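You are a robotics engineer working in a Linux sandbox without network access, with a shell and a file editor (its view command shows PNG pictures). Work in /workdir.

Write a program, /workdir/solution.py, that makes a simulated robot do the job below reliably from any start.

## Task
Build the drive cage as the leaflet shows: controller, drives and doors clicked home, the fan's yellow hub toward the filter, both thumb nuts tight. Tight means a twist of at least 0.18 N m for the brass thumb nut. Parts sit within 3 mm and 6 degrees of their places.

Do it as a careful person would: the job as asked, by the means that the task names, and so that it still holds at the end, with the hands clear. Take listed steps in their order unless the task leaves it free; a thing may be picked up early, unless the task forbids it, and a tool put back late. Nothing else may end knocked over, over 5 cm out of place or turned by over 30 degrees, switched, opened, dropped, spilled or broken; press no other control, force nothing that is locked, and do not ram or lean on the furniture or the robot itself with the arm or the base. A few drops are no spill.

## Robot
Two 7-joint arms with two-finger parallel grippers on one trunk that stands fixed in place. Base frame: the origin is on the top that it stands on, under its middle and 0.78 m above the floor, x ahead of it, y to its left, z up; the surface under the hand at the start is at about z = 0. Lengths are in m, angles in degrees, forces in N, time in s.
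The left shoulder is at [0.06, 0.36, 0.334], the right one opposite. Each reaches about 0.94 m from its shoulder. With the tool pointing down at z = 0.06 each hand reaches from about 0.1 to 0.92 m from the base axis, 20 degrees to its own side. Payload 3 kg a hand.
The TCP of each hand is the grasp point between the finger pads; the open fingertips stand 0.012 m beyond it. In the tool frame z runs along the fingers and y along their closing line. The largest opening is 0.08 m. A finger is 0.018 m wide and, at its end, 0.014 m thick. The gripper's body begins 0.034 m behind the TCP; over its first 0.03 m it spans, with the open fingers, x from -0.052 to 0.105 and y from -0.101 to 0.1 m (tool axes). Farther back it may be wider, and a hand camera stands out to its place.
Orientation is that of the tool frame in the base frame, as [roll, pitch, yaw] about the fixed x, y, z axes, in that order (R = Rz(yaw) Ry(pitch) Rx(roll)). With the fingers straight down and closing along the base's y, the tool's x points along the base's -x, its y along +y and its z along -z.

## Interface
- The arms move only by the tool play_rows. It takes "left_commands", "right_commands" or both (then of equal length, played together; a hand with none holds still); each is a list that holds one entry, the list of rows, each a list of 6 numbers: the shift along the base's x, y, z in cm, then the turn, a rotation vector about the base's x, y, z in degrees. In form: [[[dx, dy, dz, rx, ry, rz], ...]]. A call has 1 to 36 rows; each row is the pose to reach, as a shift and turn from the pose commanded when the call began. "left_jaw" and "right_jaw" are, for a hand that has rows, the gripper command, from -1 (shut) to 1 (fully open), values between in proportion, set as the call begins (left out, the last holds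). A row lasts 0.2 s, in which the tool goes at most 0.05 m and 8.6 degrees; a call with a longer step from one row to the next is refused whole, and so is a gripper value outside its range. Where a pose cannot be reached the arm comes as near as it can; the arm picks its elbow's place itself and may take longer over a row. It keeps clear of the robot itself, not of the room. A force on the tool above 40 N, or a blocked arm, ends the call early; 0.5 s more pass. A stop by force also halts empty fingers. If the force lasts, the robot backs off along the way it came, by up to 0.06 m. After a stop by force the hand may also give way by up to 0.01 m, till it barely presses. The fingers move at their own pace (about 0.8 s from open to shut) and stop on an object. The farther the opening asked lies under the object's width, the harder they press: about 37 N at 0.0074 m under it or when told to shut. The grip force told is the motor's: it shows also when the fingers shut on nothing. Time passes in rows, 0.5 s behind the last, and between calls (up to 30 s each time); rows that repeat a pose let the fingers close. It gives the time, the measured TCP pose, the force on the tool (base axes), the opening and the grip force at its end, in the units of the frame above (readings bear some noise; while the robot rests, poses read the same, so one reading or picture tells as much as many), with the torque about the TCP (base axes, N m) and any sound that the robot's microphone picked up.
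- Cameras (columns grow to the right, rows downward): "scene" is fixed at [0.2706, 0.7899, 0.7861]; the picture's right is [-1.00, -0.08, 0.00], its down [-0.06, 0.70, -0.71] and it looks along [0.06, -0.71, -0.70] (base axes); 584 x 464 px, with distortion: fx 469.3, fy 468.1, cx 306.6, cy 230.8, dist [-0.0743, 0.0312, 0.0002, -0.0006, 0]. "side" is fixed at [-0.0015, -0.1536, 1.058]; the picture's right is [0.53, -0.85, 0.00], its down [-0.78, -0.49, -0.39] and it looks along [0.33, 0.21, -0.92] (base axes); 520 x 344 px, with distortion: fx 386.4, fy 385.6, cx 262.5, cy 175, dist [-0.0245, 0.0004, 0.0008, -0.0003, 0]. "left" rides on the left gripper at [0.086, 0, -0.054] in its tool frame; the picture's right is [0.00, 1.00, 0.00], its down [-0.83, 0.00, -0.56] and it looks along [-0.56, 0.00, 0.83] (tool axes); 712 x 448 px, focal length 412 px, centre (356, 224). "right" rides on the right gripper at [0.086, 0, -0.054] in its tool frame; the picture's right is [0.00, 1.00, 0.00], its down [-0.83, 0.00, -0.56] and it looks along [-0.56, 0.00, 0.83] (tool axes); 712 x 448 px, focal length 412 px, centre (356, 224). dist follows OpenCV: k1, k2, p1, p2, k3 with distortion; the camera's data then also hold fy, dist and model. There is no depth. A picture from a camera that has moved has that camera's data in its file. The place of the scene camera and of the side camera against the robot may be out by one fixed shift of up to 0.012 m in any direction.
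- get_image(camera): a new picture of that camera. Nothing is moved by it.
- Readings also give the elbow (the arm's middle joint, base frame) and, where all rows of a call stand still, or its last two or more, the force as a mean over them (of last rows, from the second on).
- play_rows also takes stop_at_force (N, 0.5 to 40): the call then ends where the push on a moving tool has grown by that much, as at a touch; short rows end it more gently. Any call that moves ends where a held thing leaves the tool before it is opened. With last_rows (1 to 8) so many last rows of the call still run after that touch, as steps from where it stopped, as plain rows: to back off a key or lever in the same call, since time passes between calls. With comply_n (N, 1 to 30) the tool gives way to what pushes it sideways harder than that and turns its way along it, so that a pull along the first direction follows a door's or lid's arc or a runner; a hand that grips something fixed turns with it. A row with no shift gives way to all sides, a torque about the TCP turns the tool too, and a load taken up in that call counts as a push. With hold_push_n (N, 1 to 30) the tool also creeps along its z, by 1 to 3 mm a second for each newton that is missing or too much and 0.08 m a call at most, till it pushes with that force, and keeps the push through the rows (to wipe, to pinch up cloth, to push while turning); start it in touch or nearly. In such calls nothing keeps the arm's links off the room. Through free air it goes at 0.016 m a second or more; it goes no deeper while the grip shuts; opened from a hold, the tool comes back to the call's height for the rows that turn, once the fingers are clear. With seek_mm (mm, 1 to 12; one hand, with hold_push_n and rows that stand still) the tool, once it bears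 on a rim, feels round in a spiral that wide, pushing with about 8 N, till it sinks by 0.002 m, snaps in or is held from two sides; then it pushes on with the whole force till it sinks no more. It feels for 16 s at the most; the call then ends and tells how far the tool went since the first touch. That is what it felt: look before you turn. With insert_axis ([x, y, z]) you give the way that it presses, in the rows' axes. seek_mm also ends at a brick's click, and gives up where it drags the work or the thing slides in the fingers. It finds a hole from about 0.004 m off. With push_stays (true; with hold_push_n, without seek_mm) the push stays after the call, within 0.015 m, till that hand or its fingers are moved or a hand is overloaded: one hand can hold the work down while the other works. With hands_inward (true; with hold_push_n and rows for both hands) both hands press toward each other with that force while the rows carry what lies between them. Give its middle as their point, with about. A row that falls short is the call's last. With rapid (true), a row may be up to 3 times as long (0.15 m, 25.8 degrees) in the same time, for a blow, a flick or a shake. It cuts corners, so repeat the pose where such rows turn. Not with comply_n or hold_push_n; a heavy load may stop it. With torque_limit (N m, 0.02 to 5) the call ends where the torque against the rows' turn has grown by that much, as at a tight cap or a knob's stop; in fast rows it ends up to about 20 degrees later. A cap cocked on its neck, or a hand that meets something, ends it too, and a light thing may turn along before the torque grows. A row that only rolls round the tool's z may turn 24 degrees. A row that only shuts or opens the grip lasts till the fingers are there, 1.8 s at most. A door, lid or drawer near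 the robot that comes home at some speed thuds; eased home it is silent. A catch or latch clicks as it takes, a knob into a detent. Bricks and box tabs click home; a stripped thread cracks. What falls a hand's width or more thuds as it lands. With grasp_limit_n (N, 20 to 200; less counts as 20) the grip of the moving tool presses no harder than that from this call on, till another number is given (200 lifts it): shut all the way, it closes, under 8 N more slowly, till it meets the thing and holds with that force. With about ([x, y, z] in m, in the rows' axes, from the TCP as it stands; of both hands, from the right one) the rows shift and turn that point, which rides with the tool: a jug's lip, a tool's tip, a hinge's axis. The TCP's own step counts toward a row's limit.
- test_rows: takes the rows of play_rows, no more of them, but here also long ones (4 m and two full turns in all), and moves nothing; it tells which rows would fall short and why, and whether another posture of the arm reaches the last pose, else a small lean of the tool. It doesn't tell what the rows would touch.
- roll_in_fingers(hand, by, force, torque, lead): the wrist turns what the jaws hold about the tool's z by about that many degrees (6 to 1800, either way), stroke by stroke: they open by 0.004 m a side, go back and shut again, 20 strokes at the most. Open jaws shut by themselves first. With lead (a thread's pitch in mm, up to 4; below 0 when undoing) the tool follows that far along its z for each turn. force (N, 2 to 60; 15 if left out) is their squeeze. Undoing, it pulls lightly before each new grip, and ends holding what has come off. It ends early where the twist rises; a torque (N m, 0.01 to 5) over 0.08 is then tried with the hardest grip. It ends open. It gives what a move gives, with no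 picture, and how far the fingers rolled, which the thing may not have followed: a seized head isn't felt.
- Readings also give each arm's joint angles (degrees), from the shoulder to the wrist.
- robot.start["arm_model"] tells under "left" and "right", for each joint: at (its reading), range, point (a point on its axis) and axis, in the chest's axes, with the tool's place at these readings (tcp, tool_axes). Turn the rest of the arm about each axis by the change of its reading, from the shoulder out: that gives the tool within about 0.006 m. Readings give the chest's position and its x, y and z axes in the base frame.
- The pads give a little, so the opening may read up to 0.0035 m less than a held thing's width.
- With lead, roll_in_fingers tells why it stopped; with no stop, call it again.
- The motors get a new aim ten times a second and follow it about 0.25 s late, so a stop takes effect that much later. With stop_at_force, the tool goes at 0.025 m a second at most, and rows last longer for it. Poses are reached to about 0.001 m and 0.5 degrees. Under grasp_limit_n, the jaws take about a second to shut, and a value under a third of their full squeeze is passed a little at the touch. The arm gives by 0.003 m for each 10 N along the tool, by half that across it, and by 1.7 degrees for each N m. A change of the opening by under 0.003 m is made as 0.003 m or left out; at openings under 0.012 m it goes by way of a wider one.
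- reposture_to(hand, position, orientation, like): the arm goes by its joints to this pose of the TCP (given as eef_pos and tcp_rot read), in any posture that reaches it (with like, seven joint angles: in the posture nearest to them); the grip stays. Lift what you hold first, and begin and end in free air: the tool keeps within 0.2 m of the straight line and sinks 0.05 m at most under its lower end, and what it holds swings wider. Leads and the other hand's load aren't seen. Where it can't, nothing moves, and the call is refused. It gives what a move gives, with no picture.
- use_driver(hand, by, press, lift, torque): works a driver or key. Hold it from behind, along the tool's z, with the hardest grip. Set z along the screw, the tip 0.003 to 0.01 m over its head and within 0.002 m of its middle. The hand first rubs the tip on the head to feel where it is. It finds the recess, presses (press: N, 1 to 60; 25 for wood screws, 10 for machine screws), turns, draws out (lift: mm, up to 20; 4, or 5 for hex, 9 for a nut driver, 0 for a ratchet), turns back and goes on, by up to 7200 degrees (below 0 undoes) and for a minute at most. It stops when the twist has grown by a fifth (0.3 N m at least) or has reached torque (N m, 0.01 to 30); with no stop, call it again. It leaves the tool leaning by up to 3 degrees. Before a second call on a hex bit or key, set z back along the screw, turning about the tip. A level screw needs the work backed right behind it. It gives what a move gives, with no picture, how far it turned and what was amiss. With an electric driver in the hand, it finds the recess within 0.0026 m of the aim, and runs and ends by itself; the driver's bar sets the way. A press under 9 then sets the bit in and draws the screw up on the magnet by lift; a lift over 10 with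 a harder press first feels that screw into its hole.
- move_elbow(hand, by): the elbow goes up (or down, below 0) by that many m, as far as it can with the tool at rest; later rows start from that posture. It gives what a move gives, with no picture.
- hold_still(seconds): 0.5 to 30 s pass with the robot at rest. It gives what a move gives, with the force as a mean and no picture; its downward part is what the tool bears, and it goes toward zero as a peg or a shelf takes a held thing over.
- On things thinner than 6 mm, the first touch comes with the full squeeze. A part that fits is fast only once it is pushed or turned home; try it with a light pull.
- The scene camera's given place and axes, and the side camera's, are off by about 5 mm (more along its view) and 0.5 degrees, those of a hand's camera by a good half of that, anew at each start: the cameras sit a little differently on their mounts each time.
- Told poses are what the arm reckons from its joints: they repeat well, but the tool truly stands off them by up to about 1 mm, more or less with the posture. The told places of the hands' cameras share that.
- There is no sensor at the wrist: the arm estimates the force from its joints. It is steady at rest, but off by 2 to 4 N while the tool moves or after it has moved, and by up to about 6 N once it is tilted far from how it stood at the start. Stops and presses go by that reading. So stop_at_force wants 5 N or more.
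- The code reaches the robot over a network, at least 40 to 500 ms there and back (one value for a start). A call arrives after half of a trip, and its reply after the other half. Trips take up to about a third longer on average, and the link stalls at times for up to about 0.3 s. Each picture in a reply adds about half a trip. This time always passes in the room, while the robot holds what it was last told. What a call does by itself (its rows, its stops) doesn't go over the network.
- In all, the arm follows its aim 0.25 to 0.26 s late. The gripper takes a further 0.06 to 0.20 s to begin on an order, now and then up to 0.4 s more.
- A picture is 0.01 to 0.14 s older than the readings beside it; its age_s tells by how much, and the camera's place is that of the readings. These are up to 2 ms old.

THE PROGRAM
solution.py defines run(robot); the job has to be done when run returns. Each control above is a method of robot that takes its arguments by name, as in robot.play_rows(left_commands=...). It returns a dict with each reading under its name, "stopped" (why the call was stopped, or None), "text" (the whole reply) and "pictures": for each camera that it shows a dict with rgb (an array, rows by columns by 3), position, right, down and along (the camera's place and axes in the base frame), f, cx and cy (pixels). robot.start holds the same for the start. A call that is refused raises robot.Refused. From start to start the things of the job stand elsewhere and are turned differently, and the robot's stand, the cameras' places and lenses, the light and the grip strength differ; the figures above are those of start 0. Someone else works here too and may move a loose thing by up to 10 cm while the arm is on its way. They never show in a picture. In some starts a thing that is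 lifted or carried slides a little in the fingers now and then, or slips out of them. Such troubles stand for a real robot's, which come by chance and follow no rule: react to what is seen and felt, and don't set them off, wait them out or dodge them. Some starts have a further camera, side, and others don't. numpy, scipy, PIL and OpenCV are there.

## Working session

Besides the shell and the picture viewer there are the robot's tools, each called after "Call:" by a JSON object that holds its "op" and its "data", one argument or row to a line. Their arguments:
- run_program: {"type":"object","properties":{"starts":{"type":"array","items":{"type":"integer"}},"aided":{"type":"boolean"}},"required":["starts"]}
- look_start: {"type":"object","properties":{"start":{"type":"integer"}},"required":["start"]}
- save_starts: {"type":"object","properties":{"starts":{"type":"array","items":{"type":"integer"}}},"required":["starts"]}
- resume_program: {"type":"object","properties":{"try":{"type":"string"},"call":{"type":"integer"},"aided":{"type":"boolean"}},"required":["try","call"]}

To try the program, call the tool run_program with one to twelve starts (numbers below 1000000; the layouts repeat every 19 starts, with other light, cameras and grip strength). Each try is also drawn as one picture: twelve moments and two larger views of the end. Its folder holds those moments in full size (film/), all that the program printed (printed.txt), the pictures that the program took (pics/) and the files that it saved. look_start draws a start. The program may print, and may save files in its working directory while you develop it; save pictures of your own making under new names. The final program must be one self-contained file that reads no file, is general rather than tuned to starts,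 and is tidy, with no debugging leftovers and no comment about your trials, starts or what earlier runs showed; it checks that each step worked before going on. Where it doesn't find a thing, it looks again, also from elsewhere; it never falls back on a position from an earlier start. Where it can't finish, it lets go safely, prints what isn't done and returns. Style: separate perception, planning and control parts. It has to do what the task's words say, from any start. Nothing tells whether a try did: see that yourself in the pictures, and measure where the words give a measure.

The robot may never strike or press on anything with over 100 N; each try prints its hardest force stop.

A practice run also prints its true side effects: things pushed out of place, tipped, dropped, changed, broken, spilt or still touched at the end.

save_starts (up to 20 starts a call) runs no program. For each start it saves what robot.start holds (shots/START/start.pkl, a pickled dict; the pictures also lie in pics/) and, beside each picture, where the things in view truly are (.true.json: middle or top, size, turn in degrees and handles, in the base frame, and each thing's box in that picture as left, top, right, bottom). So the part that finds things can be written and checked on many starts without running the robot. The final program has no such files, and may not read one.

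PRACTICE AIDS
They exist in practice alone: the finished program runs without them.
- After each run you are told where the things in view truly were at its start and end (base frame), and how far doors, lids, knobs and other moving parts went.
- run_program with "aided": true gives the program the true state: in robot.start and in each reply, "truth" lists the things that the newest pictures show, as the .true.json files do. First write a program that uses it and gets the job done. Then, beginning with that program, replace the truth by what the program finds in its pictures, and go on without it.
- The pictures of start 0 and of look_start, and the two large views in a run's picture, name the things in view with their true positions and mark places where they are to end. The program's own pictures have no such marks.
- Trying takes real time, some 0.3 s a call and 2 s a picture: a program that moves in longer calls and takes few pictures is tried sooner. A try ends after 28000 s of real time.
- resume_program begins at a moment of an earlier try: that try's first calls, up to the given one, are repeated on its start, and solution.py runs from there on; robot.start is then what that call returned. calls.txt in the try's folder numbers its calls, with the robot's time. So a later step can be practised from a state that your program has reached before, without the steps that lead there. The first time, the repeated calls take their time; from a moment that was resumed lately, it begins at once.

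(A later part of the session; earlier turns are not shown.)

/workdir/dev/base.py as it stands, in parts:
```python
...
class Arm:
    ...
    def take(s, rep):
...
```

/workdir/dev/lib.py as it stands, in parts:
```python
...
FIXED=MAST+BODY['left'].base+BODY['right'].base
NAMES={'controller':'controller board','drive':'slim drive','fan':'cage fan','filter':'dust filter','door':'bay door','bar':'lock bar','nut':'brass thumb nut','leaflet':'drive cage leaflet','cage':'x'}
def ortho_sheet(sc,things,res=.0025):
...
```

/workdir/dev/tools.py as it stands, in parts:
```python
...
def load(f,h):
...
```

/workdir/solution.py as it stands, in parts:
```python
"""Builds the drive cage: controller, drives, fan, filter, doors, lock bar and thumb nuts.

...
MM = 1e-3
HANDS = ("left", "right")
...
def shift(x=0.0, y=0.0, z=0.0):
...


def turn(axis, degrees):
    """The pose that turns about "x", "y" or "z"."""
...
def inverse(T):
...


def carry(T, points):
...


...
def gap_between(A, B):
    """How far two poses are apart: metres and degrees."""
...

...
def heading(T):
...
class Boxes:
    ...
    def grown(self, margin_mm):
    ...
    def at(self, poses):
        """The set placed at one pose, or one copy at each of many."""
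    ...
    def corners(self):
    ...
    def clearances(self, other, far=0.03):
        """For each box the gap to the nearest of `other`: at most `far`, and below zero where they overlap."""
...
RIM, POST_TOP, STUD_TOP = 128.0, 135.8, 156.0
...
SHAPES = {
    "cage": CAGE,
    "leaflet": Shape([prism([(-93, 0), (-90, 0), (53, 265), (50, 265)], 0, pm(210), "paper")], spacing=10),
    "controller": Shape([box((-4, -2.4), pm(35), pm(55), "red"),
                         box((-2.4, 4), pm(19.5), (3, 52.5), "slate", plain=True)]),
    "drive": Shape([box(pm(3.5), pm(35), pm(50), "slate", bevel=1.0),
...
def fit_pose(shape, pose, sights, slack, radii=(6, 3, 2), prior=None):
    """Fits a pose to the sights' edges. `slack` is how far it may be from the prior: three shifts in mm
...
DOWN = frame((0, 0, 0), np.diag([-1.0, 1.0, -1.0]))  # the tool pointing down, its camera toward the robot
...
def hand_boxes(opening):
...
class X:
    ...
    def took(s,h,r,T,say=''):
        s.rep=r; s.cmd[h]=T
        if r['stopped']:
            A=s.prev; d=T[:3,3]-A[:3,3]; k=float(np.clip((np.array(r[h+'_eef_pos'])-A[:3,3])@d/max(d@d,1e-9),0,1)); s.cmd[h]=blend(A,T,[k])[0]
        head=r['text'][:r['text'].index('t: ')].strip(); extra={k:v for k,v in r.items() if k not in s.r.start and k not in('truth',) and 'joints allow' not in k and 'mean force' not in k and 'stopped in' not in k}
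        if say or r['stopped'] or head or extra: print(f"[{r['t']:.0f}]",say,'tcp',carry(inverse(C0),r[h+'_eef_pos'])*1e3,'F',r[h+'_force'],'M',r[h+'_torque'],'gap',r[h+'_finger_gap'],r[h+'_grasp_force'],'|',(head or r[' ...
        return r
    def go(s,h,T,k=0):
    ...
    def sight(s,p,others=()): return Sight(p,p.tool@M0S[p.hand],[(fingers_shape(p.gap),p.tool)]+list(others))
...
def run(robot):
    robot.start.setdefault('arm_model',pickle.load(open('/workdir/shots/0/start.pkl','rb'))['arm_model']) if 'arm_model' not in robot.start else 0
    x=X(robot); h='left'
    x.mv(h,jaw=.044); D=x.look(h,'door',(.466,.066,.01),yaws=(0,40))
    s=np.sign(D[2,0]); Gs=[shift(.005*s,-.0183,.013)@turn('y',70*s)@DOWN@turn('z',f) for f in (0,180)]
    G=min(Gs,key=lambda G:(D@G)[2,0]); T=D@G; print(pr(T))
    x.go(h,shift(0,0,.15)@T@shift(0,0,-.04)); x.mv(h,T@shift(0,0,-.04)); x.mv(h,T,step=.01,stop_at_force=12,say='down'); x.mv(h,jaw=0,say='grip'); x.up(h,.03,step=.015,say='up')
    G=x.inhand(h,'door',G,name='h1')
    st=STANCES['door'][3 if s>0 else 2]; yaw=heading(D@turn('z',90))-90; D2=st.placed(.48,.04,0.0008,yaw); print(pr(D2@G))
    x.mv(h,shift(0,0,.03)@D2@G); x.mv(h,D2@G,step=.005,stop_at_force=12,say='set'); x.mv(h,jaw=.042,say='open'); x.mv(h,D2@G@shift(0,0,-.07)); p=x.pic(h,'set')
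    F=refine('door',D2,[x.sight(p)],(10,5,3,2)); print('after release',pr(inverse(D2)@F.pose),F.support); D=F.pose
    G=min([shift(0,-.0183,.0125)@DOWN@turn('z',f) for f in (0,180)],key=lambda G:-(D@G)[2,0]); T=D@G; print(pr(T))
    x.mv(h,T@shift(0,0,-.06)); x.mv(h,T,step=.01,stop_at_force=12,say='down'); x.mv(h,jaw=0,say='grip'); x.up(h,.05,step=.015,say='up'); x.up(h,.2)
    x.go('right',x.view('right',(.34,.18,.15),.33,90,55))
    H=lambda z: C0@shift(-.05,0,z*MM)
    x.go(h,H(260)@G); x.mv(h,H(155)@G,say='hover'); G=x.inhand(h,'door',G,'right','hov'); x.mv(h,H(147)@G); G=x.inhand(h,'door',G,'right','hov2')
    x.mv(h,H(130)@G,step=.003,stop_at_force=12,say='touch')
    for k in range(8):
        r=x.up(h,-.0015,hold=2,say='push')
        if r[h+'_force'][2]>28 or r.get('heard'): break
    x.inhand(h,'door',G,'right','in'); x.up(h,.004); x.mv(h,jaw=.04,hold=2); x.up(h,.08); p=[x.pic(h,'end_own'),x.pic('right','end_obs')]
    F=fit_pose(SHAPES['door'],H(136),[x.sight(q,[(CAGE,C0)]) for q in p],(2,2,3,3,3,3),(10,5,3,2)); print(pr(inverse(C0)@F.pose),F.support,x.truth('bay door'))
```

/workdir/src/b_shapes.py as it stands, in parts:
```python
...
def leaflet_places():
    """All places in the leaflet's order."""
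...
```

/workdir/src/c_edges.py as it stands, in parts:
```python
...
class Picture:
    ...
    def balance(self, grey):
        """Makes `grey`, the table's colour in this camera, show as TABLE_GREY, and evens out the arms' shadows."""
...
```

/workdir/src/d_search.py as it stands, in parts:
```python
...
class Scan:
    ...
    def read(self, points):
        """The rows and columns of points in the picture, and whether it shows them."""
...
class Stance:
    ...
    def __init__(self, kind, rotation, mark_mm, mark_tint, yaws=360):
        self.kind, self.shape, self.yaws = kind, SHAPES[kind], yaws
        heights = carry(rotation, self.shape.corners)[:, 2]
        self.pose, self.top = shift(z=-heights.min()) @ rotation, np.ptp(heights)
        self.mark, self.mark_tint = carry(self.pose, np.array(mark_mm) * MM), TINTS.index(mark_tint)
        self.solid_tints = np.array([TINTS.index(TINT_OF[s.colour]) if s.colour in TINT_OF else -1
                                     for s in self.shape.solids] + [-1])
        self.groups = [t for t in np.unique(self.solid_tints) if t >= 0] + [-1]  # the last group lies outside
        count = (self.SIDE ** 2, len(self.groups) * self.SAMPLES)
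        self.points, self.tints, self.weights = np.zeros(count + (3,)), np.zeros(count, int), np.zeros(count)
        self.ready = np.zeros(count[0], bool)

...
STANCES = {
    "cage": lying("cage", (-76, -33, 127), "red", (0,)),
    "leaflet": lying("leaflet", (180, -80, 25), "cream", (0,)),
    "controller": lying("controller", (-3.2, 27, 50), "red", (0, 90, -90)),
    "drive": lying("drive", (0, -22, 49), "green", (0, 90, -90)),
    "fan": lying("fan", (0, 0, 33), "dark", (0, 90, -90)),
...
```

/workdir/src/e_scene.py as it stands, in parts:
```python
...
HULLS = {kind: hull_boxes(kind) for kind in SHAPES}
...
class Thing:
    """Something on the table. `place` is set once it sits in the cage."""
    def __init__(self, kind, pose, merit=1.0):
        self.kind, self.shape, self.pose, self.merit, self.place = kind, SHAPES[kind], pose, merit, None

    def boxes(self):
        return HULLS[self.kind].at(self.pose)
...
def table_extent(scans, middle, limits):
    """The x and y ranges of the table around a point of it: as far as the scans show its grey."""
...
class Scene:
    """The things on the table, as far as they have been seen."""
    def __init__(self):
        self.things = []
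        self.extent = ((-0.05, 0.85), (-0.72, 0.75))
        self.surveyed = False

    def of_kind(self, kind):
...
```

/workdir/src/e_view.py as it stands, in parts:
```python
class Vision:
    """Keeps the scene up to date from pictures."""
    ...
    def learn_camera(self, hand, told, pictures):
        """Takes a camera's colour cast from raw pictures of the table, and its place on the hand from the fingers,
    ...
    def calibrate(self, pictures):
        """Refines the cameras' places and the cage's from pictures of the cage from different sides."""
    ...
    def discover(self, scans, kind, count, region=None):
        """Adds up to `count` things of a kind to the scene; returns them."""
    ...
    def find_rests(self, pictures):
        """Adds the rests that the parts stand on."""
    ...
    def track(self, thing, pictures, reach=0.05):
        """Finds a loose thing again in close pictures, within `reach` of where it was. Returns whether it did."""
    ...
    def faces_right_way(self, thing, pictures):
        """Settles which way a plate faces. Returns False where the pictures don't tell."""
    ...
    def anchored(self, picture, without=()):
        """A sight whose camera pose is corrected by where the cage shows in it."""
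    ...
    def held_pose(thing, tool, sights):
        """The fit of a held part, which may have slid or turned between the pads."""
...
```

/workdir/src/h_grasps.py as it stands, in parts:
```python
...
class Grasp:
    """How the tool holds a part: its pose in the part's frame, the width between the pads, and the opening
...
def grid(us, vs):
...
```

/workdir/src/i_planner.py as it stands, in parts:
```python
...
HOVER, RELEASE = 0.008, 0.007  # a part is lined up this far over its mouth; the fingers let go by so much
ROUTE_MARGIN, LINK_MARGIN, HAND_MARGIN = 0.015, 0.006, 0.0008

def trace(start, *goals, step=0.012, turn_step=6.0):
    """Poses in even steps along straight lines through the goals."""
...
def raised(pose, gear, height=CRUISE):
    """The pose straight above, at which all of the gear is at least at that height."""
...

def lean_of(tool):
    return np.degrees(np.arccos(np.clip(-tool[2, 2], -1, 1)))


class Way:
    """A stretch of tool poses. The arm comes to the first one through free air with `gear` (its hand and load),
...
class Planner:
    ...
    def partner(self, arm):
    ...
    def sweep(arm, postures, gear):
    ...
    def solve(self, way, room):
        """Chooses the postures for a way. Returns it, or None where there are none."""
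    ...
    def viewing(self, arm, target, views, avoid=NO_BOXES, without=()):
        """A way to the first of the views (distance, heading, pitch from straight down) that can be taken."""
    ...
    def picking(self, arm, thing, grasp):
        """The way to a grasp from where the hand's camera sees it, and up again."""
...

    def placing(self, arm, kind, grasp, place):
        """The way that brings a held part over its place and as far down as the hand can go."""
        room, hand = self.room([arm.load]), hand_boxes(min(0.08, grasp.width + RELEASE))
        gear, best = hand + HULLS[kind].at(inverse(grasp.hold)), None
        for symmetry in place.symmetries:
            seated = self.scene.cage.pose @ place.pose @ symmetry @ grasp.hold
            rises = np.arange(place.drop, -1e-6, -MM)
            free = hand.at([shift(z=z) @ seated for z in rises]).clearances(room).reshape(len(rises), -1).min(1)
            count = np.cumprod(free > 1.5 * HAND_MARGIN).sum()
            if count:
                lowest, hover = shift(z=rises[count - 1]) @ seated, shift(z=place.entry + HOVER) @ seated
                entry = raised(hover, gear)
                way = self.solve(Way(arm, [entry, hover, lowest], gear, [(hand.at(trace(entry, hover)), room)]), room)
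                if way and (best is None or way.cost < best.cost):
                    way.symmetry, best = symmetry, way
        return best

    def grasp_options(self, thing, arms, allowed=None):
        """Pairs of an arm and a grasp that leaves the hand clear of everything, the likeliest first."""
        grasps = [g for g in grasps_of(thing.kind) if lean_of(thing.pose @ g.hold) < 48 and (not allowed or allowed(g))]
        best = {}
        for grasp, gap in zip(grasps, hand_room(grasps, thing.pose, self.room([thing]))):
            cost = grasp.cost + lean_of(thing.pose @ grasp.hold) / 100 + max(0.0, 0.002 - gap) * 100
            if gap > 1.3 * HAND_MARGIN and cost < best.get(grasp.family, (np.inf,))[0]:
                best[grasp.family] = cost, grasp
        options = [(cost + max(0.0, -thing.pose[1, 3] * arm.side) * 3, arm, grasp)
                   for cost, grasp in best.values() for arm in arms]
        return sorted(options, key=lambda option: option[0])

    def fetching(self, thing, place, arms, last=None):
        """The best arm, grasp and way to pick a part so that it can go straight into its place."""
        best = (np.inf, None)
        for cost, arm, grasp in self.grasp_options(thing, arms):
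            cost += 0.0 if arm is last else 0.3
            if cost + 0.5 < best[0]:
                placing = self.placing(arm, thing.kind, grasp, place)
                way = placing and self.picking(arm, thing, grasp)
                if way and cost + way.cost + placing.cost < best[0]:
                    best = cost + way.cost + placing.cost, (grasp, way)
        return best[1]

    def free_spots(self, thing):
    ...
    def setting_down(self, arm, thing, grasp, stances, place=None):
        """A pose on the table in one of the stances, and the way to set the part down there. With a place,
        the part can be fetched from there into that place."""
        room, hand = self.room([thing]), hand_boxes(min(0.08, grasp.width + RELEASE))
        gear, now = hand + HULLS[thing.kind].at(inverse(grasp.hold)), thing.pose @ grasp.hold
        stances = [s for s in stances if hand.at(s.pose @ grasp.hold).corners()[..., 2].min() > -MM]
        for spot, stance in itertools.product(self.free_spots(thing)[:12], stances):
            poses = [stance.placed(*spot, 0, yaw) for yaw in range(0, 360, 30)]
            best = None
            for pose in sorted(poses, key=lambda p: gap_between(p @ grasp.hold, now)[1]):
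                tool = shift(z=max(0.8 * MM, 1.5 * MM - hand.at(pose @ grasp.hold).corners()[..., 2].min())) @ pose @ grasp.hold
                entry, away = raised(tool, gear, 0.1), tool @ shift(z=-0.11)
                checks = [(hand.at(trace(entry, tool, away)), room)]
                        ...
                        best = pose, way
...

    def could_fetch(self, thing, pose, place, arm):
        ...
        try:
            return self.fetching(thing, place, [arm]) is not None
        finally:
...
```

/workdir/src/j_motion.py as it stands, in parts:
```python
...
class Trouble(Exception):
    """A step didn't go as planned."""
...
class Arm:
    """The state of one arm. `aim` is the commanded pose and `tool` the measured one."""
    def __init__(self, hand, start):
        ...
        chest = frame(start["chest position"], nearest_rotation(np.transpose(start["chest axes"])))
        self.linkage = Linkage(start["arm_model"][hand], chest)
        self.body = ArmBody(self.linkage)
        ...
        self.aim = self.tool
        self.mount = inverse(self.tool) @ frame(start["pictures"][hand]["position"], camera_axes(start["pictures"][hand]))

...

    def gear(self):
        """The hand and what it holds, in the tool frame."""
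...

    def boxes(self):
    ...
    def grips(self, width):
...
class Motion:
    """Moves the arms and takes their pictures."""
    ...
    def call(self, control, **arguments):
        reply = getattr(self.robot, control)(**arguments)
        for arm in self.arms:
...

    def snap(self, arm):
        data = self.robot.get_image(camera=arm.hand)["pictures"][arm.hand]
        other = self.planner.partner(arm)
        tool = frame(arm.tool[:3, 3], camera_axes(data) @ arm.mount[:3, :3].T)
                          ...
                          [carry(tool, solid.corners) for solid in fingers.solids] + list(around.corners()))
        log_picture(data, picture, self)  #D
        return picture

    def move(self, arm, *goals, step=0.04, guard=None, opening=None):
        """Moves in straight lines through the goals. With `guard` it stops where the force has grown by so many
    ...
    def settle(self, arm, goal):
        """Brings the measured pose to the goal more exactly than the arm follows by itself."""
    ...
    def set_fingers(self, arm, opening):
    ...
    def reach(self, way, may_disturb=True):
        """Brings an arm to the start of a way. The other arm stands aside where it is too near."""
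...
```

```bash
cd /workdir && cat > src/k_job.py <<'EOF'


# --- The job.

SURVEY = ((0.36, 0.37, 5), (0.17, 0.13, -15), (0.36, 0.12, 0), (0.56, 0.15, 18))  # x, y to the arm's side, pitch
SEARCH_ORDER = ("bar", "door", "controller", "filter", "drive", "fan", "nut")  # the easiest to tell first
TOUCH, PUSH = 12.0, 26.0  # newtons: a stop at a touch, and a push that clicks a part home
FINGERTIP, LEAST_OPENING = 0.0122, 0.0125
NUT_TWIST, NUT_LEAD = 0.3, 1.0  # N m and mm


class Surveyor:
    """Points the hand cameras at the table to find the parts."""

    def __init__(self, scene, vision, planner, motion):
        self.scene, self.vision, self.planner, self.motion = scene, vision, planner, motion

    def snap(self, arm):
        picture = self.motion.snap(arm)
        if arm.hand in self.vision.greys:
            picture.balance(self.vision.greys[arm.hand])
        return picture

    def look(self, target, views, arms=None, without=()):
        """A list with the picture from the first view that an empty hand can take; empty if there is none."""
        for arm in arms or sorted(self.motion.arms, key=lambda a: -a.side * target[1]):
            way = None if arm.load else self.planner.viewing(arm, np.array(target), views, without=without)
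            if way:
                self.motion.reach(way)
                return [self.snap(arm)]
        return []

    def survey(self, needed):
        """Finds the cage and the parts, and calibrates the cameras."""
        scene, vision, pictures = self.scene, self.vision, []
        for arm in self.motion.arms:
            own = [picture for x, y, pitch in SURVEY for picture in self.look(
                (x, y * arm.side, 0), [(d, yaw, pitch) for yaw, d in grid((0, 20, -20), (0.5, 0.55))], [arm])]
            vision.learn_camera(arm.hand, arm.mount, own)
            pictures += own
        scans = vision.scans(pictures)
        for kind in ("cage", "leaflet"):
            vision.discover(scans, kind, 1)
        if not scene.of_kind("cage"):
            self.search("cage")
        scene.extent = table_extent(scans, scene.cage.pose[:2, 3], scene.extent)
        log("extent", np.array(scene.extent))  #D
        middle = carry(scene.cage.pose, (0, 0, 0.1))
        around = [picture for arm, yaw in grid(self.motion.arms, (-75, 0, 75, 150)) for picture in self.look(
            middle, [(d, arm.side * yaw + more, 20) for more, d in grid((0, -15, 15), (0.3, 0.35))], [arm], [scene.cage])]
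        vision.calibrate(around)
        pictures += around
        scans = vision.scans(pictures)
        for kind in SEARCH_ORDER:
            vision.discover(scans, kind, needed.count(kind))
        scene.surveyed = True
        log_scene(self)  #D
        for thing in [t for t in scene.things if t.kind in SEARCH_ORDER and t.merit < 0.45]:
            self.inspect(thing)
        vision.find_rests(pictures)
        log_scene(self)  #D

    def inspect(self, thing):
        """Looks closely at a loose thing from two sides. Where it isn't there, it is struck from the scene."""
        target, pictures = carry(thing.pose, thing.shape.centre), []
        for yaws in ((-40, -70, -10, -100), (40, 70, 100, 10)):
            pictures += self.look(target, [(d, yaw, pitch) for pitch, d, yaw in itertools.product(
                (25, 10), (0.28, 0.36), yaws)], without=[thing])
        if pictures and not self.vision.track(thing, pictures):
            self.scene.things.remove(thing)
        return thing in self.scene.things

    def settle_facing(self, thing):
        """Looks at a plate's face to tell which way it is turned."""
        target, normal = carry(thing.pose, thing.shape.centre), heading(thing.pose)
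        for side in (180, 0):
            pictures = self.look(target, [(d, (normal + side + more + 180) % 360 - 180, pitch) for pitch, more, d in
                                          itertools.product((35, 22), (0, 25, -25, 45, -45), (0.26, 0.34))], without=[thing])
            if pictures and self.vision.faces_right_way(thing, pictures):
                return
        raise Trouble(f"can't tell which way the {thing.kind} faces")

    def search(self, kind, near=(0.35, 0.0)):
        """Looks over the table, from `near` outward, until one more thing of a kind is found."""
        (low, far), (right, left) = self.scene.extent
        spots = grid(np.linspace(max(low, 0.08), far - 0.2, 3), np.linspace(right + 0.12, left - 0.12, 4))
        spots = [tuple(near)] + sorted(spots, key=lambda spot: np.linalg.norm(np.subtract(spot, near)))
        for yaws, spot in grid(((0, 30, -30), (90, -90, 60, -60)), spots):
            pictures = self.look((*spot, 0.0), [(d, yaw, pitch) for pitch, d, yaw in itertools.product(
                (5, 25, -15), (0.4, 0.5), yaws)], without=self.scene.things)
            for thing in self.vision.discover(self.vision.scans(pictures), kind, 1) if pictures else []:
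                if kind == "cage" or self.inspect(thing):
                    return thing
        raise Trouble(f"the {kind} can't be found")


class Job:
    """Takes the parts to their places one after the other."""

    def __init__(self, robot):
        self.scene, self.arms = Scene(), [Arm(hand, robot.start) for hand in HANDS]
        self.vision, self.planner = Vision(self.scene), Planner(self.scene, self.arms)
        self.motion = Motion(robot, self.arms, self.planner)
        self.surveyor = Surveyor(self.scene, self.vision, self.planner, self.motion)
        self.places, self.done = leaflet_places(), 0
        self.last_arm, self.last_seen = None, {}

    def build(self):
        if not self.scene.surveyed:
            self.surveyor.survey([place.kind for place in self.places])
        for place in self.places[self.done:]:
            self.fill(place)
            self.done += 1

    def fill(self, place):
        """Gets a part into a place and home, trying anew after each trouble."""
        for _ in range(8):
            try:
                log("=== fill", place.kind, place.pose[0, 3] / MM)  #D
                if not any(thing.place is place for thing in self.scene.things):
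                    self.insert(self.fetch(place), place)
                return self.seat(place)
            except Trouble as trouble:
                print(f"{place.kind}: {trouble}")
                self.recover()
        raise Trouble(f"the {place.kind} doesn't go into its place")

    def recover(self):
        """Notes what has left the fingers, and brings both hands up into free air."""
        for arm in self.arms:
            if arm.load and not arm.grips(arm.grasp.width):
                self.lose(arm.load)
                arm.load = arm.grasp = None
            self.motion.rise(arm)

    def lose(self, thing):
        self.last_seen[thing.kind] = thing.pose[:2, 3].copy()
        if thing in self.scene.things:
            self.scene.things.remove(thing)

    # Picking and setting down.

    def fetch(self, place):
        """The arm that holds a part so that it can go straight into the place."""
        for _ in range(10):
            arm = next((arm for arm in self.arms if arm.load), None)
            if arm:
                if self.planner.placing(arm, place.kind, arm.grasp, place):
                    return arm
                self.set_down(arm, place)
                continue
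            loose = [thing for thing in self.scene.of_kind(place.kind) if thing.place is None]
            if not loose:
                loose = [self.surveyor.search(place.kind, self.last_seen.get(place.kind, self.scene.cage.pose[:2, 3]))]
            if place.kind in ("controller", "fan") and not loose[0].facing_known:
                self.surveyor.settle_facing(loose[0])
                loose[0].facing_known = True
            self.pick(*self.planner.next_pick(loose, place, self.last_arm))
        raise Trouble(f"no {place.kind} could be taken")

    def pick(self, thing, grasp, way):
        """Takes a part, following it in the hand's pictures. Returns early where it has to be planned anew."""
        arm, motion, planned = way.arm, self.motion, thing.pose
        log("pick", thing.kind, arm.hand, thing.pose, "hold", grasp.hold, grasp.opening)  #D
        motion.set_fingers(arm, grasp.opening)
        motion.reach(way)
        pictures = []
        for back in (0.055, 0.015):
            pictures.append(self.surveyor.snap(arm))
            if not self.vision.track(thing, pictures) and not self.vision.track(thing, pictures[-1:]):
                self.lose(thing)
                raise Trouble("it isn't where it was")
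            log_truth(thing)  #D
            grasp = self.planner.grasp_again(arm, thing, grasp, planned)
            if grasp is None:
                return motion.rise(arm)
            motion.move(arm, thing.pose @ grasp.hold @ shift(z=-back), step=0.02, opening=grasp.opening, guard=TOUCH + 3)
        tool = thing.pose @ grasp.hold
        motion.settle(arm, tool @ shift(z=-0.015))
        thing.tries.append((arm, grasp.family))
        if not motion.move(arm, arm.aim @ shift(z=0.015), step=0.005, guard=TOUCH):
            raise Trouble("the fingers met something")
        motion.move(arm, arm.aim, opening=0.0)
        log(" grip", arm.gap / MM, grasp.width / MM, arm.force)  #D
        if not arm.grips(grasp.width):
            motion.move(arm, arm.aim, opening=grasp.opening)
            raise Trouble("the fingers didn't close on it")
        arm.take(thing, grasp)
        self.last_arm, thing.tries = arm, []
        if not motion.move(arm, shift(z=0.025) @ arm.aim, step=0.005, guard=TOUCH + 6):
            raise Trouble("it doesn't come up freely")
        motion.move(arm, raised(arm.aim, arm.gear()), step=0.03)

    def measure(self, arm, observer=None):
        """Finds out how the held part sits in the fingers."""
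        thing = arm.load
        pictures = [self.surveyor.snap(a) for a in (arm, observer) if a]
        sights = [self.vision.anchored(p, [thing]) if observer else self.vision.sight(p, [thing]) for p in pictures]
        fit = self.vision.held_pose(thing, arm.tool, sights)
        log(" held", fit.support, fit.count, inverse(thing.pose) @ fit.pose)  #D
        if fit.support < 0.4:
            raise Trouble("it can't be made out in the fingers")
        thing.pose = fit.pose
        arm.take(thing, arm.grasp)
        log_truth(thing)  #D

    def set_down(self, arm, place):
        """Lays the held part on the table, so that it can be taken in a better way."""
        thing, motion = arm.load, self.motion
        self.measure(arm)
        plan = self.planner.turning_over(arm, thing, arm.grasp, place)
        if plan is None:
            raise Trouble("there is no room to set it down")
        pose, way = plan
        log("set down", pose)  #D
        motion.reach(way)
        motion.move(arm, shift(z=0.015) @ way.poses[1], step=0.02, guard=TOUCH)
        motion.move(arm, way.poses[1], step=0.005, guard=TOUCH)
        self.release(arm)
        thing.pose = pose
        motion.move(arm, way.poses[2], step=0.02)

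    def release(self, arm):
        opening = np.clip(arm.grasp.width + RELEASE, LEAST_OPENING, 0.08)
        if not arm.grips(arm.grasp.width):
            raise Trouble("it has left the fingers")
        arm.load = arm.grasp = None
        self.motion.move(arm, arm.aim, opening=opening)

    # Putting in.

    def observe(self, place, way):
        """Brings the other hand to where it sees a part going into its place. Returns it, or None."""
        other, cage = self.planner.partner(way.arm), self.scene.cage
        target = carry(cage.pose, [*place.pose[:2, 3], RIM * MM + 0.03])
        yaw = other.side * abs(heading(cage.pose))
        views = [(d, -yaw + more, pitch) for pitch, more, d in itertools.product((55, 45), (0, 20, -20, 45, -45), (0.33, 0.4))]
        avoid = (self.planner.sweep(way.arm, way.postures, way.gear) + way.arm.boxes()).grown(12)
        view = self.planner.viewing(other, target, views, avoid, self.scene.things)
        if view is None:
            return None
        self.motion.reach(view, may_disturb=False)
        return other

    def insert(self, arm, place):
        """Lines the held part up over its place, lowers it into the cage and lets go."""
        thing, motion, cage = arm.load, self.motion, self.scene.cage
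        way = self.planner.placing(arm, place.kind, arm.grasp, place)
        motion.reach(way)
        observer = self.observe(place, way)
        seated = cage.pose @ place.pose @ way.symmetry
        hover = shift(z=place.entry + HOVER) @ seated
        self.measure(arm, observer)
        way = self.planner.placing(arm, place.kind, arm.grasp, place, [way.symmetry])
        if way is None:
            raise Trouble("it has turned in the fingers")
        motion.move(arm, way.poses[0])
        if not motion.move(arm, hover @ arm.grasp.hold, step=0.015, guard=TOUCH):
            raise Trouble("it met something over the cage")
        for _ in range(3):
            motion.settle(arm, hover @ arm.grasp.hold)
            self.measure(arm, observer)
            miss = np.linalg.norm(carry(thing.pose, thing.shape.corners) - carry(hover, thing.shape.corners), axis=1).max()
            log(" miss", miss / MM, inverse(hover) @ thing.pose)  #D
            if miss < 2 * MM:
                break
        motion.settle(arm, hover @ arm.grasp.hold)
        self.clicks_before = motion.clicks
        if place.kind == "nut":
            return self.start_nut(arm, place)
        rise = self.planner.lowest_rise(arm, arm.grasp, place, seated)
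        if rise is None:
            raise Trouble("the hand doesn't fit beside it")
        motion.move(arm, shift(z=rise - place.entry - HOVER + (MM if place.clicks else 0)) @ arm.aim, step=0.005, guard=TOUCH)
        height = thing.pose[2, 3] - seated[2, 3]
        log(" lowered", height / MM, rise / MM, arm.force)  #D
        if height > rise + 3 * MM:
            raise Trouble("it caught on the way in")
        self.release(arm)
        thing.pose, thing.place = seated, place
        motion.move(arm, shift(z=0.02) @ arm.aim, step=0.01)
        motion.move(arm, raised(arm.aim, arm.gear()))
        self.observer = observer

    def seat(self, place):
        """Makes sure that the part in a place is all the way home."""
        thing = next(thing for thing in self.scene.things if thing.place is place)
        if place.kind == "nut":
            return
        if place.clicks and self.motion.clicks == self.clicks_before:
            self.press(thing)
        self.check(thing)

    def press(self, thing):
        """Presses a part home with the shut fingertips."""
        motion = self.motion
        way = self.planner.pressing(thing, self.last_arm)
        if way is None:
            raise Trouble("no hand can press it")
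        arm = way.arm
        motion.reach(way)
        motion.set_fingers(arm, 0.0)
        motion.move(arm, shift(z=0.012) @ way.poses[1], step=0.01, guard=TOUCH)
        motion.move(arm, shift(z=-0.014) @ way.poses[1], step=0.001, guard=PUSH)
        log(" pressed", (arm.tool[2, 3] - way.poses[1][2, 3]) / MM, arm.force, motion.clicks - self.clicks_before)  #D
        motion.move(arm, shift(z=0.02) @ way.poses[1], step=0.02)
        motion.move(arm, way.poses[0])
        if motion.clicks == self.clicks_before:
            raise Trouble("it didn't click")

    def check(self, thing):
        """Sees that a part sits in its place."""
        sights = [self.vision.anchored(self.surveyor.snap(arm), [thing]) for arm in self.arms]
        fit = fit_pose(thing.shape, thing.pose, sights, (1, 1, 4, 1, 1, 1), (8, 4, 2))
        log(" check", fit.support, fit.count, inverse(thing.pose) @ fit.pose)  #D
        log_truth(thing)  #D

    def start_nut(self, arm, place):
        raise SystemExit

    def finish(self):
        for arm in self.arms:
            self.motion.rise(arm)


def run(robot):
    job = Job(robot)
    log_begin(job, robot)  #D
    try:
        job.build()
    except Trouble as trouble:
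        print(f"Stopped: {trouble}")
        print("Not done:", ", ".join(place.kind for place in job.places[job.done:]))
    job.finish()
EOF
python3 - <<'EOF'
import re
def sub(f,a,b,n=1):
    s=open(f).read(); assert a in s,(f,a); open(f,'w').write(s.replace(a,b,n))
sub('src/e_scene.py','''        self.kind, self.shape, self.pose, self.merit, self.place = kind, SHAPES[kind], pose, merit, None
''','''        self.kind, self.shape, self.pose, self.merit, self.place = kind, SHAPES[kind], pose, merit, None
        self.facing_known, self.tries = False, []  # tries: the arms and families of grasps that failed on it
''')
sub('src/j_motion.py','''    def gear(self):''','''    def take(self, thing, grasp):
        """Notes that the fingers hold a thing where it now is."""
        self.load, self.grasp = thing, copy.copy(grasp)
        self.grasp.hold = inverse(thing.pose) @ self.tool

    def gear(self):''')
s=open('src/i_planner.py').read()
a=s.index('    def placing(self'); b=s.index('    def grasp_options')
s=s[:a]+'''    def lowest_rise(self, arm, grasp, place, seated):
        """How far over its seat a part still is where the hand can take it no lower; None if that is too high."""
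        rises = np.arange(place.drop, -1e-6, -MM)
        hands = hand_boxes(released(grasp)).at([shift(z=z) @ seated @ grasp.hold for z in rises])
        free = hands.clearances(self.room([arm.load]), far=0.004).reshape(len(rises), -1).min(1)
        count = np.cumprod(free > 1.5 * HAND_MARGIN).sum()
        return rises[count - 1] if count else None

    def placing(self, arm, kind, grasp, place, symmetries=None):
        """The way that brings a held part over its place and as far down as the hand can go."""
        room, hand = self.room([arm.load]), hand_boxes(released(grasp))
        gear, best = hand + HULLS[kind].at(inverse(grasp.hold)), None
        for symmetry in symmetries or place.symmetries:
            seated = self.scene.cage.pose @ place.pose @ symmetry
            rise = self.lowest_rise(arm, grasp, place, seated)
            if rise is not None:
                lowest, hover = (shift(z=z) @ seated @ grasp.hold for z in (rise, place.entry + HOVER))
                entry = raised(hover, gear)
                way = self.solve(Way(arm, [entry, hover, lowest], gear, [(hand.at(trace(entry, hover)), room)]), room)
                if way and (best is None or way.cost < best.cost):
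                    way.symmetry, best = symmetry, way
        return best

    def pressing(self, thing, last):
        """The way of shut fingertips onto the top of a part in the cage; its second pose touches it."""
        room, hand, top = self.room(), hand_boxes(0.0), np.array(PRESS_POINTS[thing.kind]) * MM
        ways = []
        for arm, yaw in grid(self.arms, (90, -90, 0, 180)):
            touch = thing.pose @ shift(*top) @ shift(z=FINGERTIP) @ turn("z", yaw) @ DOWN
            checks = [(hand.at(shift(z=-2 * MM) @ touch), self.room([thing]))]
            way = self.solve(Way(arm, [raised(touch, hand), touch], hand_boxes(arm.gap), checks), room)
            if way:
                ways.append((way.cost + (arm is not last) + gap_between(arm.aim, touch)[1] / 100, way))
        return min(ways, key=lambda option: option[0])[1] if ways else None

'''+s[b:]
s=s.replace('''        options = [(cost + max(0.0, -thing.pose[1, 3] * arm.side) * 3, arm, grasp)
                   for cost, grasp in best.values() for arm in arms]
        return sorted(options, key=lambda option: option[0])
''','''        options = [(cost + max(0.0, -thing.pose[1, 3] * arm.side) * 3 + thing.tries.count((arm, grasp.family)), arm, grasp)
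                   for cost, grasp in best.values() for arm in arms]
        return sorted(options, key=lambda option: option[0])

    def grasp_again(self, arm, thing, grasp, planned):
        """The grasp of the same family for a part that was seen anew; None if the part is far from where it was
        planned for, or if none fits."""
        if thing.kind == "nut":
            thing.pose = thing.pose @ turn("z", heading(inverse(thing.pose) @ planned))
        distance, angle = gap_between(planned, thing.pose)
        options = self.grasp_options(thing, [arm], lambda other: other.family == grasp.family)
        return options[0][2] if options and distance < 0.015 and angle < 12 else None
''')
s=s.replace('''                    best = cost + way.cost + placing.cost, (grasp, way)
        return best[1]
''','''                    best = cost + way.cost + placing.cost, (thing, grasp, way)
        return best

    def next_pick(self, things, place, last):
        """The part, grasp and way to pick next: for the place if one will do, else to set it down in a better way."""
        plan = min((self.fetching(thing, place, self.arms, last) for thing in things), key=lambda option: option[0])[1]
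        if plan:
            return plan
        options = sorted(((cost, arm, grasp, thing) for thing in things
                          for cost, arm, grasp in self.grasp_options(thing, self.arms)), key=lambda option: option[0])
        for goal in (place, None):
            for _, arm, grasp, thing in options:
                stances = self.stances_for(thing, grasp, goal)
                way = stances and self.picking(arm, thing, grasp)
                if way and self.setting_down(arm, thing, grasp, stances, goal):
                    return thing, grasp, way
        raise Trouble(f"no hand can take a {place.kind}")

    @staticmethod
    def stances_for(thing, grasp, place):
        """The stances in which the hand can set a part down, the most upright first. With a place only those
        from which the part can go in; without, also those that are no worse than the one it was in."""
        tilt = np.degrees(np.arccos(np.clip(thing.pose[2, 2], -1, 1)))
        limit = 45 if thing.kind == "door" else 95
        stances = [s for s in STANCES[thing.kind] if s.tilt < (limit if place else max(limit, min(tilt + 10, 95)))
                   and s.steady and lean_of(s.pose @ grasp.hold) < 48
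                   and hand_boxes(released(grasp)).at(s.pose @ grasp.hold).corners()[..., 2].min() > -MM]
        return sorted(stances, key=lambda s: s.tilt)

    def turning_over(self, arm, thing, grasp, place):
        """Where and how to set a held part down on its way to a place."""
        for goal in (place, None):
            plan = self.setting_down(arm, thing, grasp, self.stances_for(thing, grasp, goal), goal)
            if plan:
                return plan
        return None
''')
s=s.replace('''        room, hand = self.room([thing]), hand_boxes(min(0.08, grasp.width + RELEASE))
        gear, now = hand + HULLS[thing.kind].at(inverse(grasp.hold)), thing.pose @ grasp.hold
        stances = [s for s in stances if hand.at(s.pose @ grasp.hold).corners()[..., 2].min() > -MM]
''','''        room, hand = self.room([thing]), hand_boxes(released(grasp))
        gear, now = hand + HULLS[thing.kind].at(inverse(grasp.hold)), thing.pose @ grasp.hold
''')
s=s.replace("return self.fetching(thing, place, [arm]) is not None","return self.fetching(thing, place, [arm])[1] is not None")
s=s.replace('''def lean_of(tool):''','''def released(grasp):
    """The opening at which the fingers have let go."""
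    return float(np.clip(grasp.width + RELEASE, LEAST_OPENING, 0.08))


def lean_of(tool):''')
s=s.replace('''ROUTE_MARGIN, LINK_MARGIN''','''FINGERTIP, LEAST_OPENING = 0.0122, 0.0125
PRESS_POINTS = {"controller": (-3.2, 0, 55), "drive": (0, 0, 50), "fan": (0, 0, 35), "filter": (0, -17, 64.5),
                "door": (0, -11, 14.4)}
ROUTE_MARGIN, LINK_MARGIN''')
open('src/i_planner.py','w').write(s)
sub('src/k_job.py','FINGERTIP, LEAST_OPENING = 0.0122, 0.0125\n','')
sub('src/k_job.py','opening = np.clip(arm.grasp.width + RELEASE, LEAST_OPENING, 0.08)','opening = released(arm.grasp)')
sub('src/d_search.py','''        self.mark, self.mark_tint =''','''        self.tilt = np.degrees(np.arccos(rotation[2, 2]))
        self.steady = self.tilt > 0 or self.top < 0.02 or kind == "fan"  # a thin plate only stands in a rest
        self.mark, self.mark_tint =''')
EOF
cat > dev/debug.py <<'EOF'
import pickle, time, os, glob, traceback
np.set_printoptions(precision=2, suppress=True, linewidth=170)
DEV = dict(t=0.0, truth=[], log=open('log.txt', 'w'), rec=open('record.pkl', 'wb'), n=0, t0=time.time())
TRUE_NAMES = {'controller': 'controller board', 'drive': 'slim drive', 'fan': 'cage fan', 'filter': 'dust filter', 'door': 'bay door', 'bar': 'lock bar', 'nut': 'brass thumb nut'}
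def fmt(v):
    if isinstance(v, np.ndarray) and v.shape == (4, 4):
        return "<%s|%s>" % (" ".join("%.1f" % x for x in v[:3, 3] * 1e3), " ".join("%.1f" % x for x in Rotation.from_matrix(v[:3, :3]).as_euler('xyz', degrees=True)))
    return "%.2f" % v if isinstance(v, (float, np.floating)) else str(v)
def log(*a):
    print("[%.0f %.0f]" % (DEV['t'], time.time() - DEV['t0']), *map(fmt, a), file=DEV['log'], flush=True)
def dev_state():
    j = DEV['job']; th = j.scene.things
    def g(x): return None if x is None else dict(x.__dict__)
    return dict(t=DEV['t'], things=[(t.kind, t.pose, t.merit, None if t.place is None else j.places.index(t.place), {k: v for k, v in t.__dict__.items() if isinstance(v, (bool, int, float)) and k != 'merit'}) for t in th],
                extent=j.scene.extent, surveyed=j.scene.surveyed, mounts=j.vision.mounts, greys=j.vision.greys, done=j.done, clicks=j.motion.clicks,
                job={k: v for k, v in j.__dict__.items() if isinstance(v, (bool, int, float, dict))},
                arms=[dict(aim=a.aim, tool=a.tool, q=a.q, gap=a.gap, mount=a.mount, load=th.index(a.load) if a.load in th else None, grasp=g(a.grasp)) for a in j.arms])
def dev_restore(j, s, readings=False):
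    j.scene.things = []
    for kind, pose, merit, place, more in s['things']:
        t = Thing(kind, pose, merit); t.place = None if place is None else j.places[place]; t.__dict__.update(more); j.scene.things.append(t)
    j.scene.extent, j.scene.surveyed, j.vision.mounts, j.vision.greys, j.done, j.motion.clicks = s['extent'], s['surveyed'], s['mounts'], s['greys'], s['done'], s['clicks']
    j.__dict__.update(s['job'])
    for a, d in zip(j.arms, s['arms']):
        a.aim, a.mount = d['aim'], d['mount']
        if readings: a.tool, a.q, a.gap = d['tool'], d['q'], d['gap']
        if d['load'] is not None:
            a.load = j.scene.things[d['load']]; a.grasp = Grasp(None, 0, 0); a.grasp.__dict__.update(d['grasp'])
def dev_records(folder):
    out = []
    with open(folder + '/record.pkl', 'rb') as f:
        while True:
            try: out.append(pickle.load(f))
            except (EOFError, pickle.UnpicklingError): return out
def log_before():
    pickle.dump(('state', dev_state()), DEV['rec']); DEV['rec'].flush()
def log_reply(control, reply):
    DEV['t'] = reply['t']; DEV['reply'] = reply
    head = reply['text'][:reply['text'].index('t: ')].strip()
    extra = {k: v for k, v in reply.items() if k not in DEV['keys'] and k != 'truth' and 'joints allow' not in k and 'mean force' not in k and 'stopped in' not in k}
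    if head or extra or reply['stopped']:
        log('   !', control, (head or reply['stopped'] or '').replace("; the commanded pose now lies on the row's line, as far along as the tool got", ' (line)').replace('the force on the tool changed by as much as was asked', 'FORCE'), extra or '', *[a.force for a in DEV['job'].arms])
def log_picture(reply, picture):
    data = reply['pictures'][picture.hand]; DEV['truth'] = reply.get('truth', []); DEV['n'] += 1
    small = {k: v for k, v in data.items() if k != 'rgb'}; small['png'] = cv2.imencode('.png', np.asarray(data['rgb'], np.uint8))[1]
    picture.n = DEV['n']; log('    pic', DEV['n'], picture.hand)
    pickle.dump(('picture', DEV['n'], small, picture.hand, picture.tool, picture.gap, picture.robot, DEV['truth'], dev_state()), DEV['rec']); DEV['rec'].flush()
    DEV.setdefault('seen', []).append(DEV['truth'])
def nearest_truth(thing, truth):
    c = [t for t in truth if t['name'] == TRUE_NAMES.get(thing.kind)]
    if not c: return ''
    t = min(c, key=lambda t: np.linalg.norm(np.array(t['centre']) - thing.pose[:3, 3]))
    return "err %s yaw %s tilt %s" % (np.round((thing.pose[:3, 3] - t['centre']) * 1e3, 1), t['yaw'], t['tilt'])
def log_truth(thing):
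    if DEV['truth']: log('      truth', thing.kind, nearest_truth(thing, DEV['truth']))
def log_scene(s):
    truth = [t for ts in DEV.get('seen', []) for t in ts]
    for t in s.scene.things: log('   ', t.kind, t.merit, t.pose, nearest_truth(t, truth))
def log_begin(job, robot):
    DEV['job'] = job; DEV['keys'] = set(robot.start) | {'arm_model'}; DEV['t'] = robot.start['t']
    if robot.start['t'] > 0.01:
        states = [r[1] for r in dev_records('/workdir/runs/' + open('/workdir/dev/resume.txt').read().strip()) if r[0] == 'state']
        s = min(states, key=lambda s: abs(s['t'] - robot.start['t'])); log('resumed at', s['t'], robot.start['t'])
        dev_restore(job, s)
real_run = run
def run(robot):
    if 'arm_model' not in robot.start:
        first = pickle.load(open('/workdir/runs/' + open('/workdir/dev/resume.txt').read().strip() + '/start.pkl', 'rb'))
        robot.start['arm_model'] = first['arm_model']; robot.start['pictures'] = first['pictures']
    pickle.dump({k: v for k, v in robot.start.items()}, open('start.pkl', 'wb'))
    try: real_run(robot)
    except SystemExit: log_before()
    except Exception: log(traceback.format_exc()); print(traceback.format_exc()[-900:])
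    print('real time %.0f s, robot %.0f s, %d pictures' % (time.time() - DEV['t0'], DEV['t'], DEV['n']))
EOF
cat > dev/build.py <<'EOF'
import glob,sys,re
# usage: build.py [final] [extra files appended]
s=''.join(open(f).read() for f in sorted(glob.glob('/workdir/src/*.py')))
if 'final' in sys.argv: s=''.join(l for l in s.splitlines(True) if not l.rstrip().endswith('#D'))
else: s+=''.join('\n\n'+open(f).read() for f in ['/workdir/dev/debug.py']+sys.argv[1:])
compile(s,'solution.py','exec'); open('/workdir/solution.py','w').write(s); print(len(s.splitlines()),'lines')
EOF
cat > dev/ed.py <<'EOF'
def sub(f,a,b,n=1):
    f='/workdir/src/'+[x for x in sorted(__import__('os').listdir('/workdir/src')) if x.startswith(f)][0] if '/' not in f else f
    s=open(f).read(); assert a in s,(f,a); open(f,'w').write(s.replace(a,b,n))
def between(f,a,b,new):
    f='/workdir/src/'+[x for x in sorted(__import__('os').listdir('/workdir/src')) if x.startswith(f)][0] if '/' not in f else f
    s=open(f).read(); i=s.index(a); j=s.index(b,i+1) if b else len(s); open(f,'w').write(s[:i]+new+s[j:])
EOF
python3 - <<'EOF'
import sys; sys.path.insert(0,'dev')
from ed import *
sub('j_','''        reply = getattr(self.robot, control)(**arguments)''','''        log_before()  #D
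        reply = getattr(self.robot, control)(**arguments)''')
sub('j_','''        data = self.robot.get_image(camera=arm.hand)["pictures"][arm.hand]
''','''        reply = self.robot.get_image(camera=arm.hand)
        data = reply["pictures"][arm.hand]
''')
sub('j_','log_picture(data, picture, self)','log_picture(reply, picture)')
EOF
python3 dev/build.py
```

```text
2201 lines
```

Call:
{"op": "run_program", "data": {
  "starts": [0],
  "aided": true
}}

```text
start 0: the program ran to its end; ended at 196 s after 114 calls; force stops 0; side effects: cage controller is still touched; picture: runs/016_start0/film.png
truly, at the start (base frame, m): cage fan middle [0.305, -0.248, 0.043], turned -73.0 degrees; dust filter middle [0.377, 0.466, 0.072], turned -97.0 degrees; lock bar middle [0.463, -0.129, 0.019], turned -96.0 degrees; slim drive middle [0.358, 0.312, 0.058], turned -97.0 degrees; slim drive middle [0.362, 0.341, 0.058], turned -97.0 degrees; slim drive middle [0.365, 0.371, 0.058], turned -97.0 degrees; slim drive middle [0.369, 0.401, 0.058], turned -97.0 degrees; bay door middle [0.512, 0.17, 0.011], turned -63.0 degrees; bay door middle [0.229, 0.133, 0.011], turned 138.0 degrees; bay door middle [0.232, -0.307, 0.011], turned 63.0 degrees; bay door middle [0.466, 0.066, 0.011], turned -8.0 degrees; brass thumb nut middle [0.179, 0.045, 0.007], turned -82.0 degrees; brass thumb nut middle [0.532, -0.161, 0.007], turned -49.0 degrees; controller board middle [0.373, 0.43, 0.063], turned -97.0 degrees; drive cage leaflet middle [0.695, 0.067, 0.133], turned -89.0 degrees; lock bar rest middle [0.443, -0.127, 0.008], turned -96.0 degrees
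truly, at the end (base frame, m): cage fan middle [0.305, -0.248, 0.043], turned -73.0 degrees; dust filter middle [0.377, 0.466, 0.072], turned -97.0 degrees; lock bar middle [0.463, -0.129, 0.019], turned -96.0 degrees; slim drive middle [0.358, 0.312, 0.058], turned -97.0 degrees; slim drive middle [0.362, 0.341, 0.058], turned -97.0 degrees; slim drive middle [0.365, 0.371, 0.058], turned -97.0 degrees; slim drive middle [0.369, 0.401, 0.058], turned -97.0 degrees; bay door middle [0.512, 0.17, 0.011], turned -63.0 degrees; bay door middle [0.229, 0.133, 0.011], turned 138.0 degrees; bay door middle [0.232, -0.307, 0.011], turned 63.0 degrees; bay door middle [0.466, 0.066, 0.011], turned -8.0 degrees; brass thumb nut middle [0.179, 0.045, 0.007], turned -82.0 degrees; brass thumb nut middle [0.532, -0.161, 0.007], turned -49.0 degrees; controller board middle [0.34, 0.204, 0.245], turned -90.0 degrees; drive cage frame middle [0.34, 0.13, 0.083], turned -90.0 degrees; drive rest middle [0.368, 0.389, 0.014], turned -97.0 degrees
controller: the left arm was stopped: stopped in row 7 (left hand): the held thing left the tool; the commanded pose is now the measured one
controller: there is no free way for the right arm
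controller: there is no free way for the right arm
controller: there is no free way for the right arm
controller: there is no free way for the right arm
controller: there is no free way for the right arm
controller: there is no free way for the right arm
controller: there is no free way for the right arm
Stopped: the controller doesn't go into its place
Not done: controller, drive, drive, drive, drive, fan, filter, door, door, door, door, bar, nut, nut
real time 97 s, robot 196 s, 33 pictures
```

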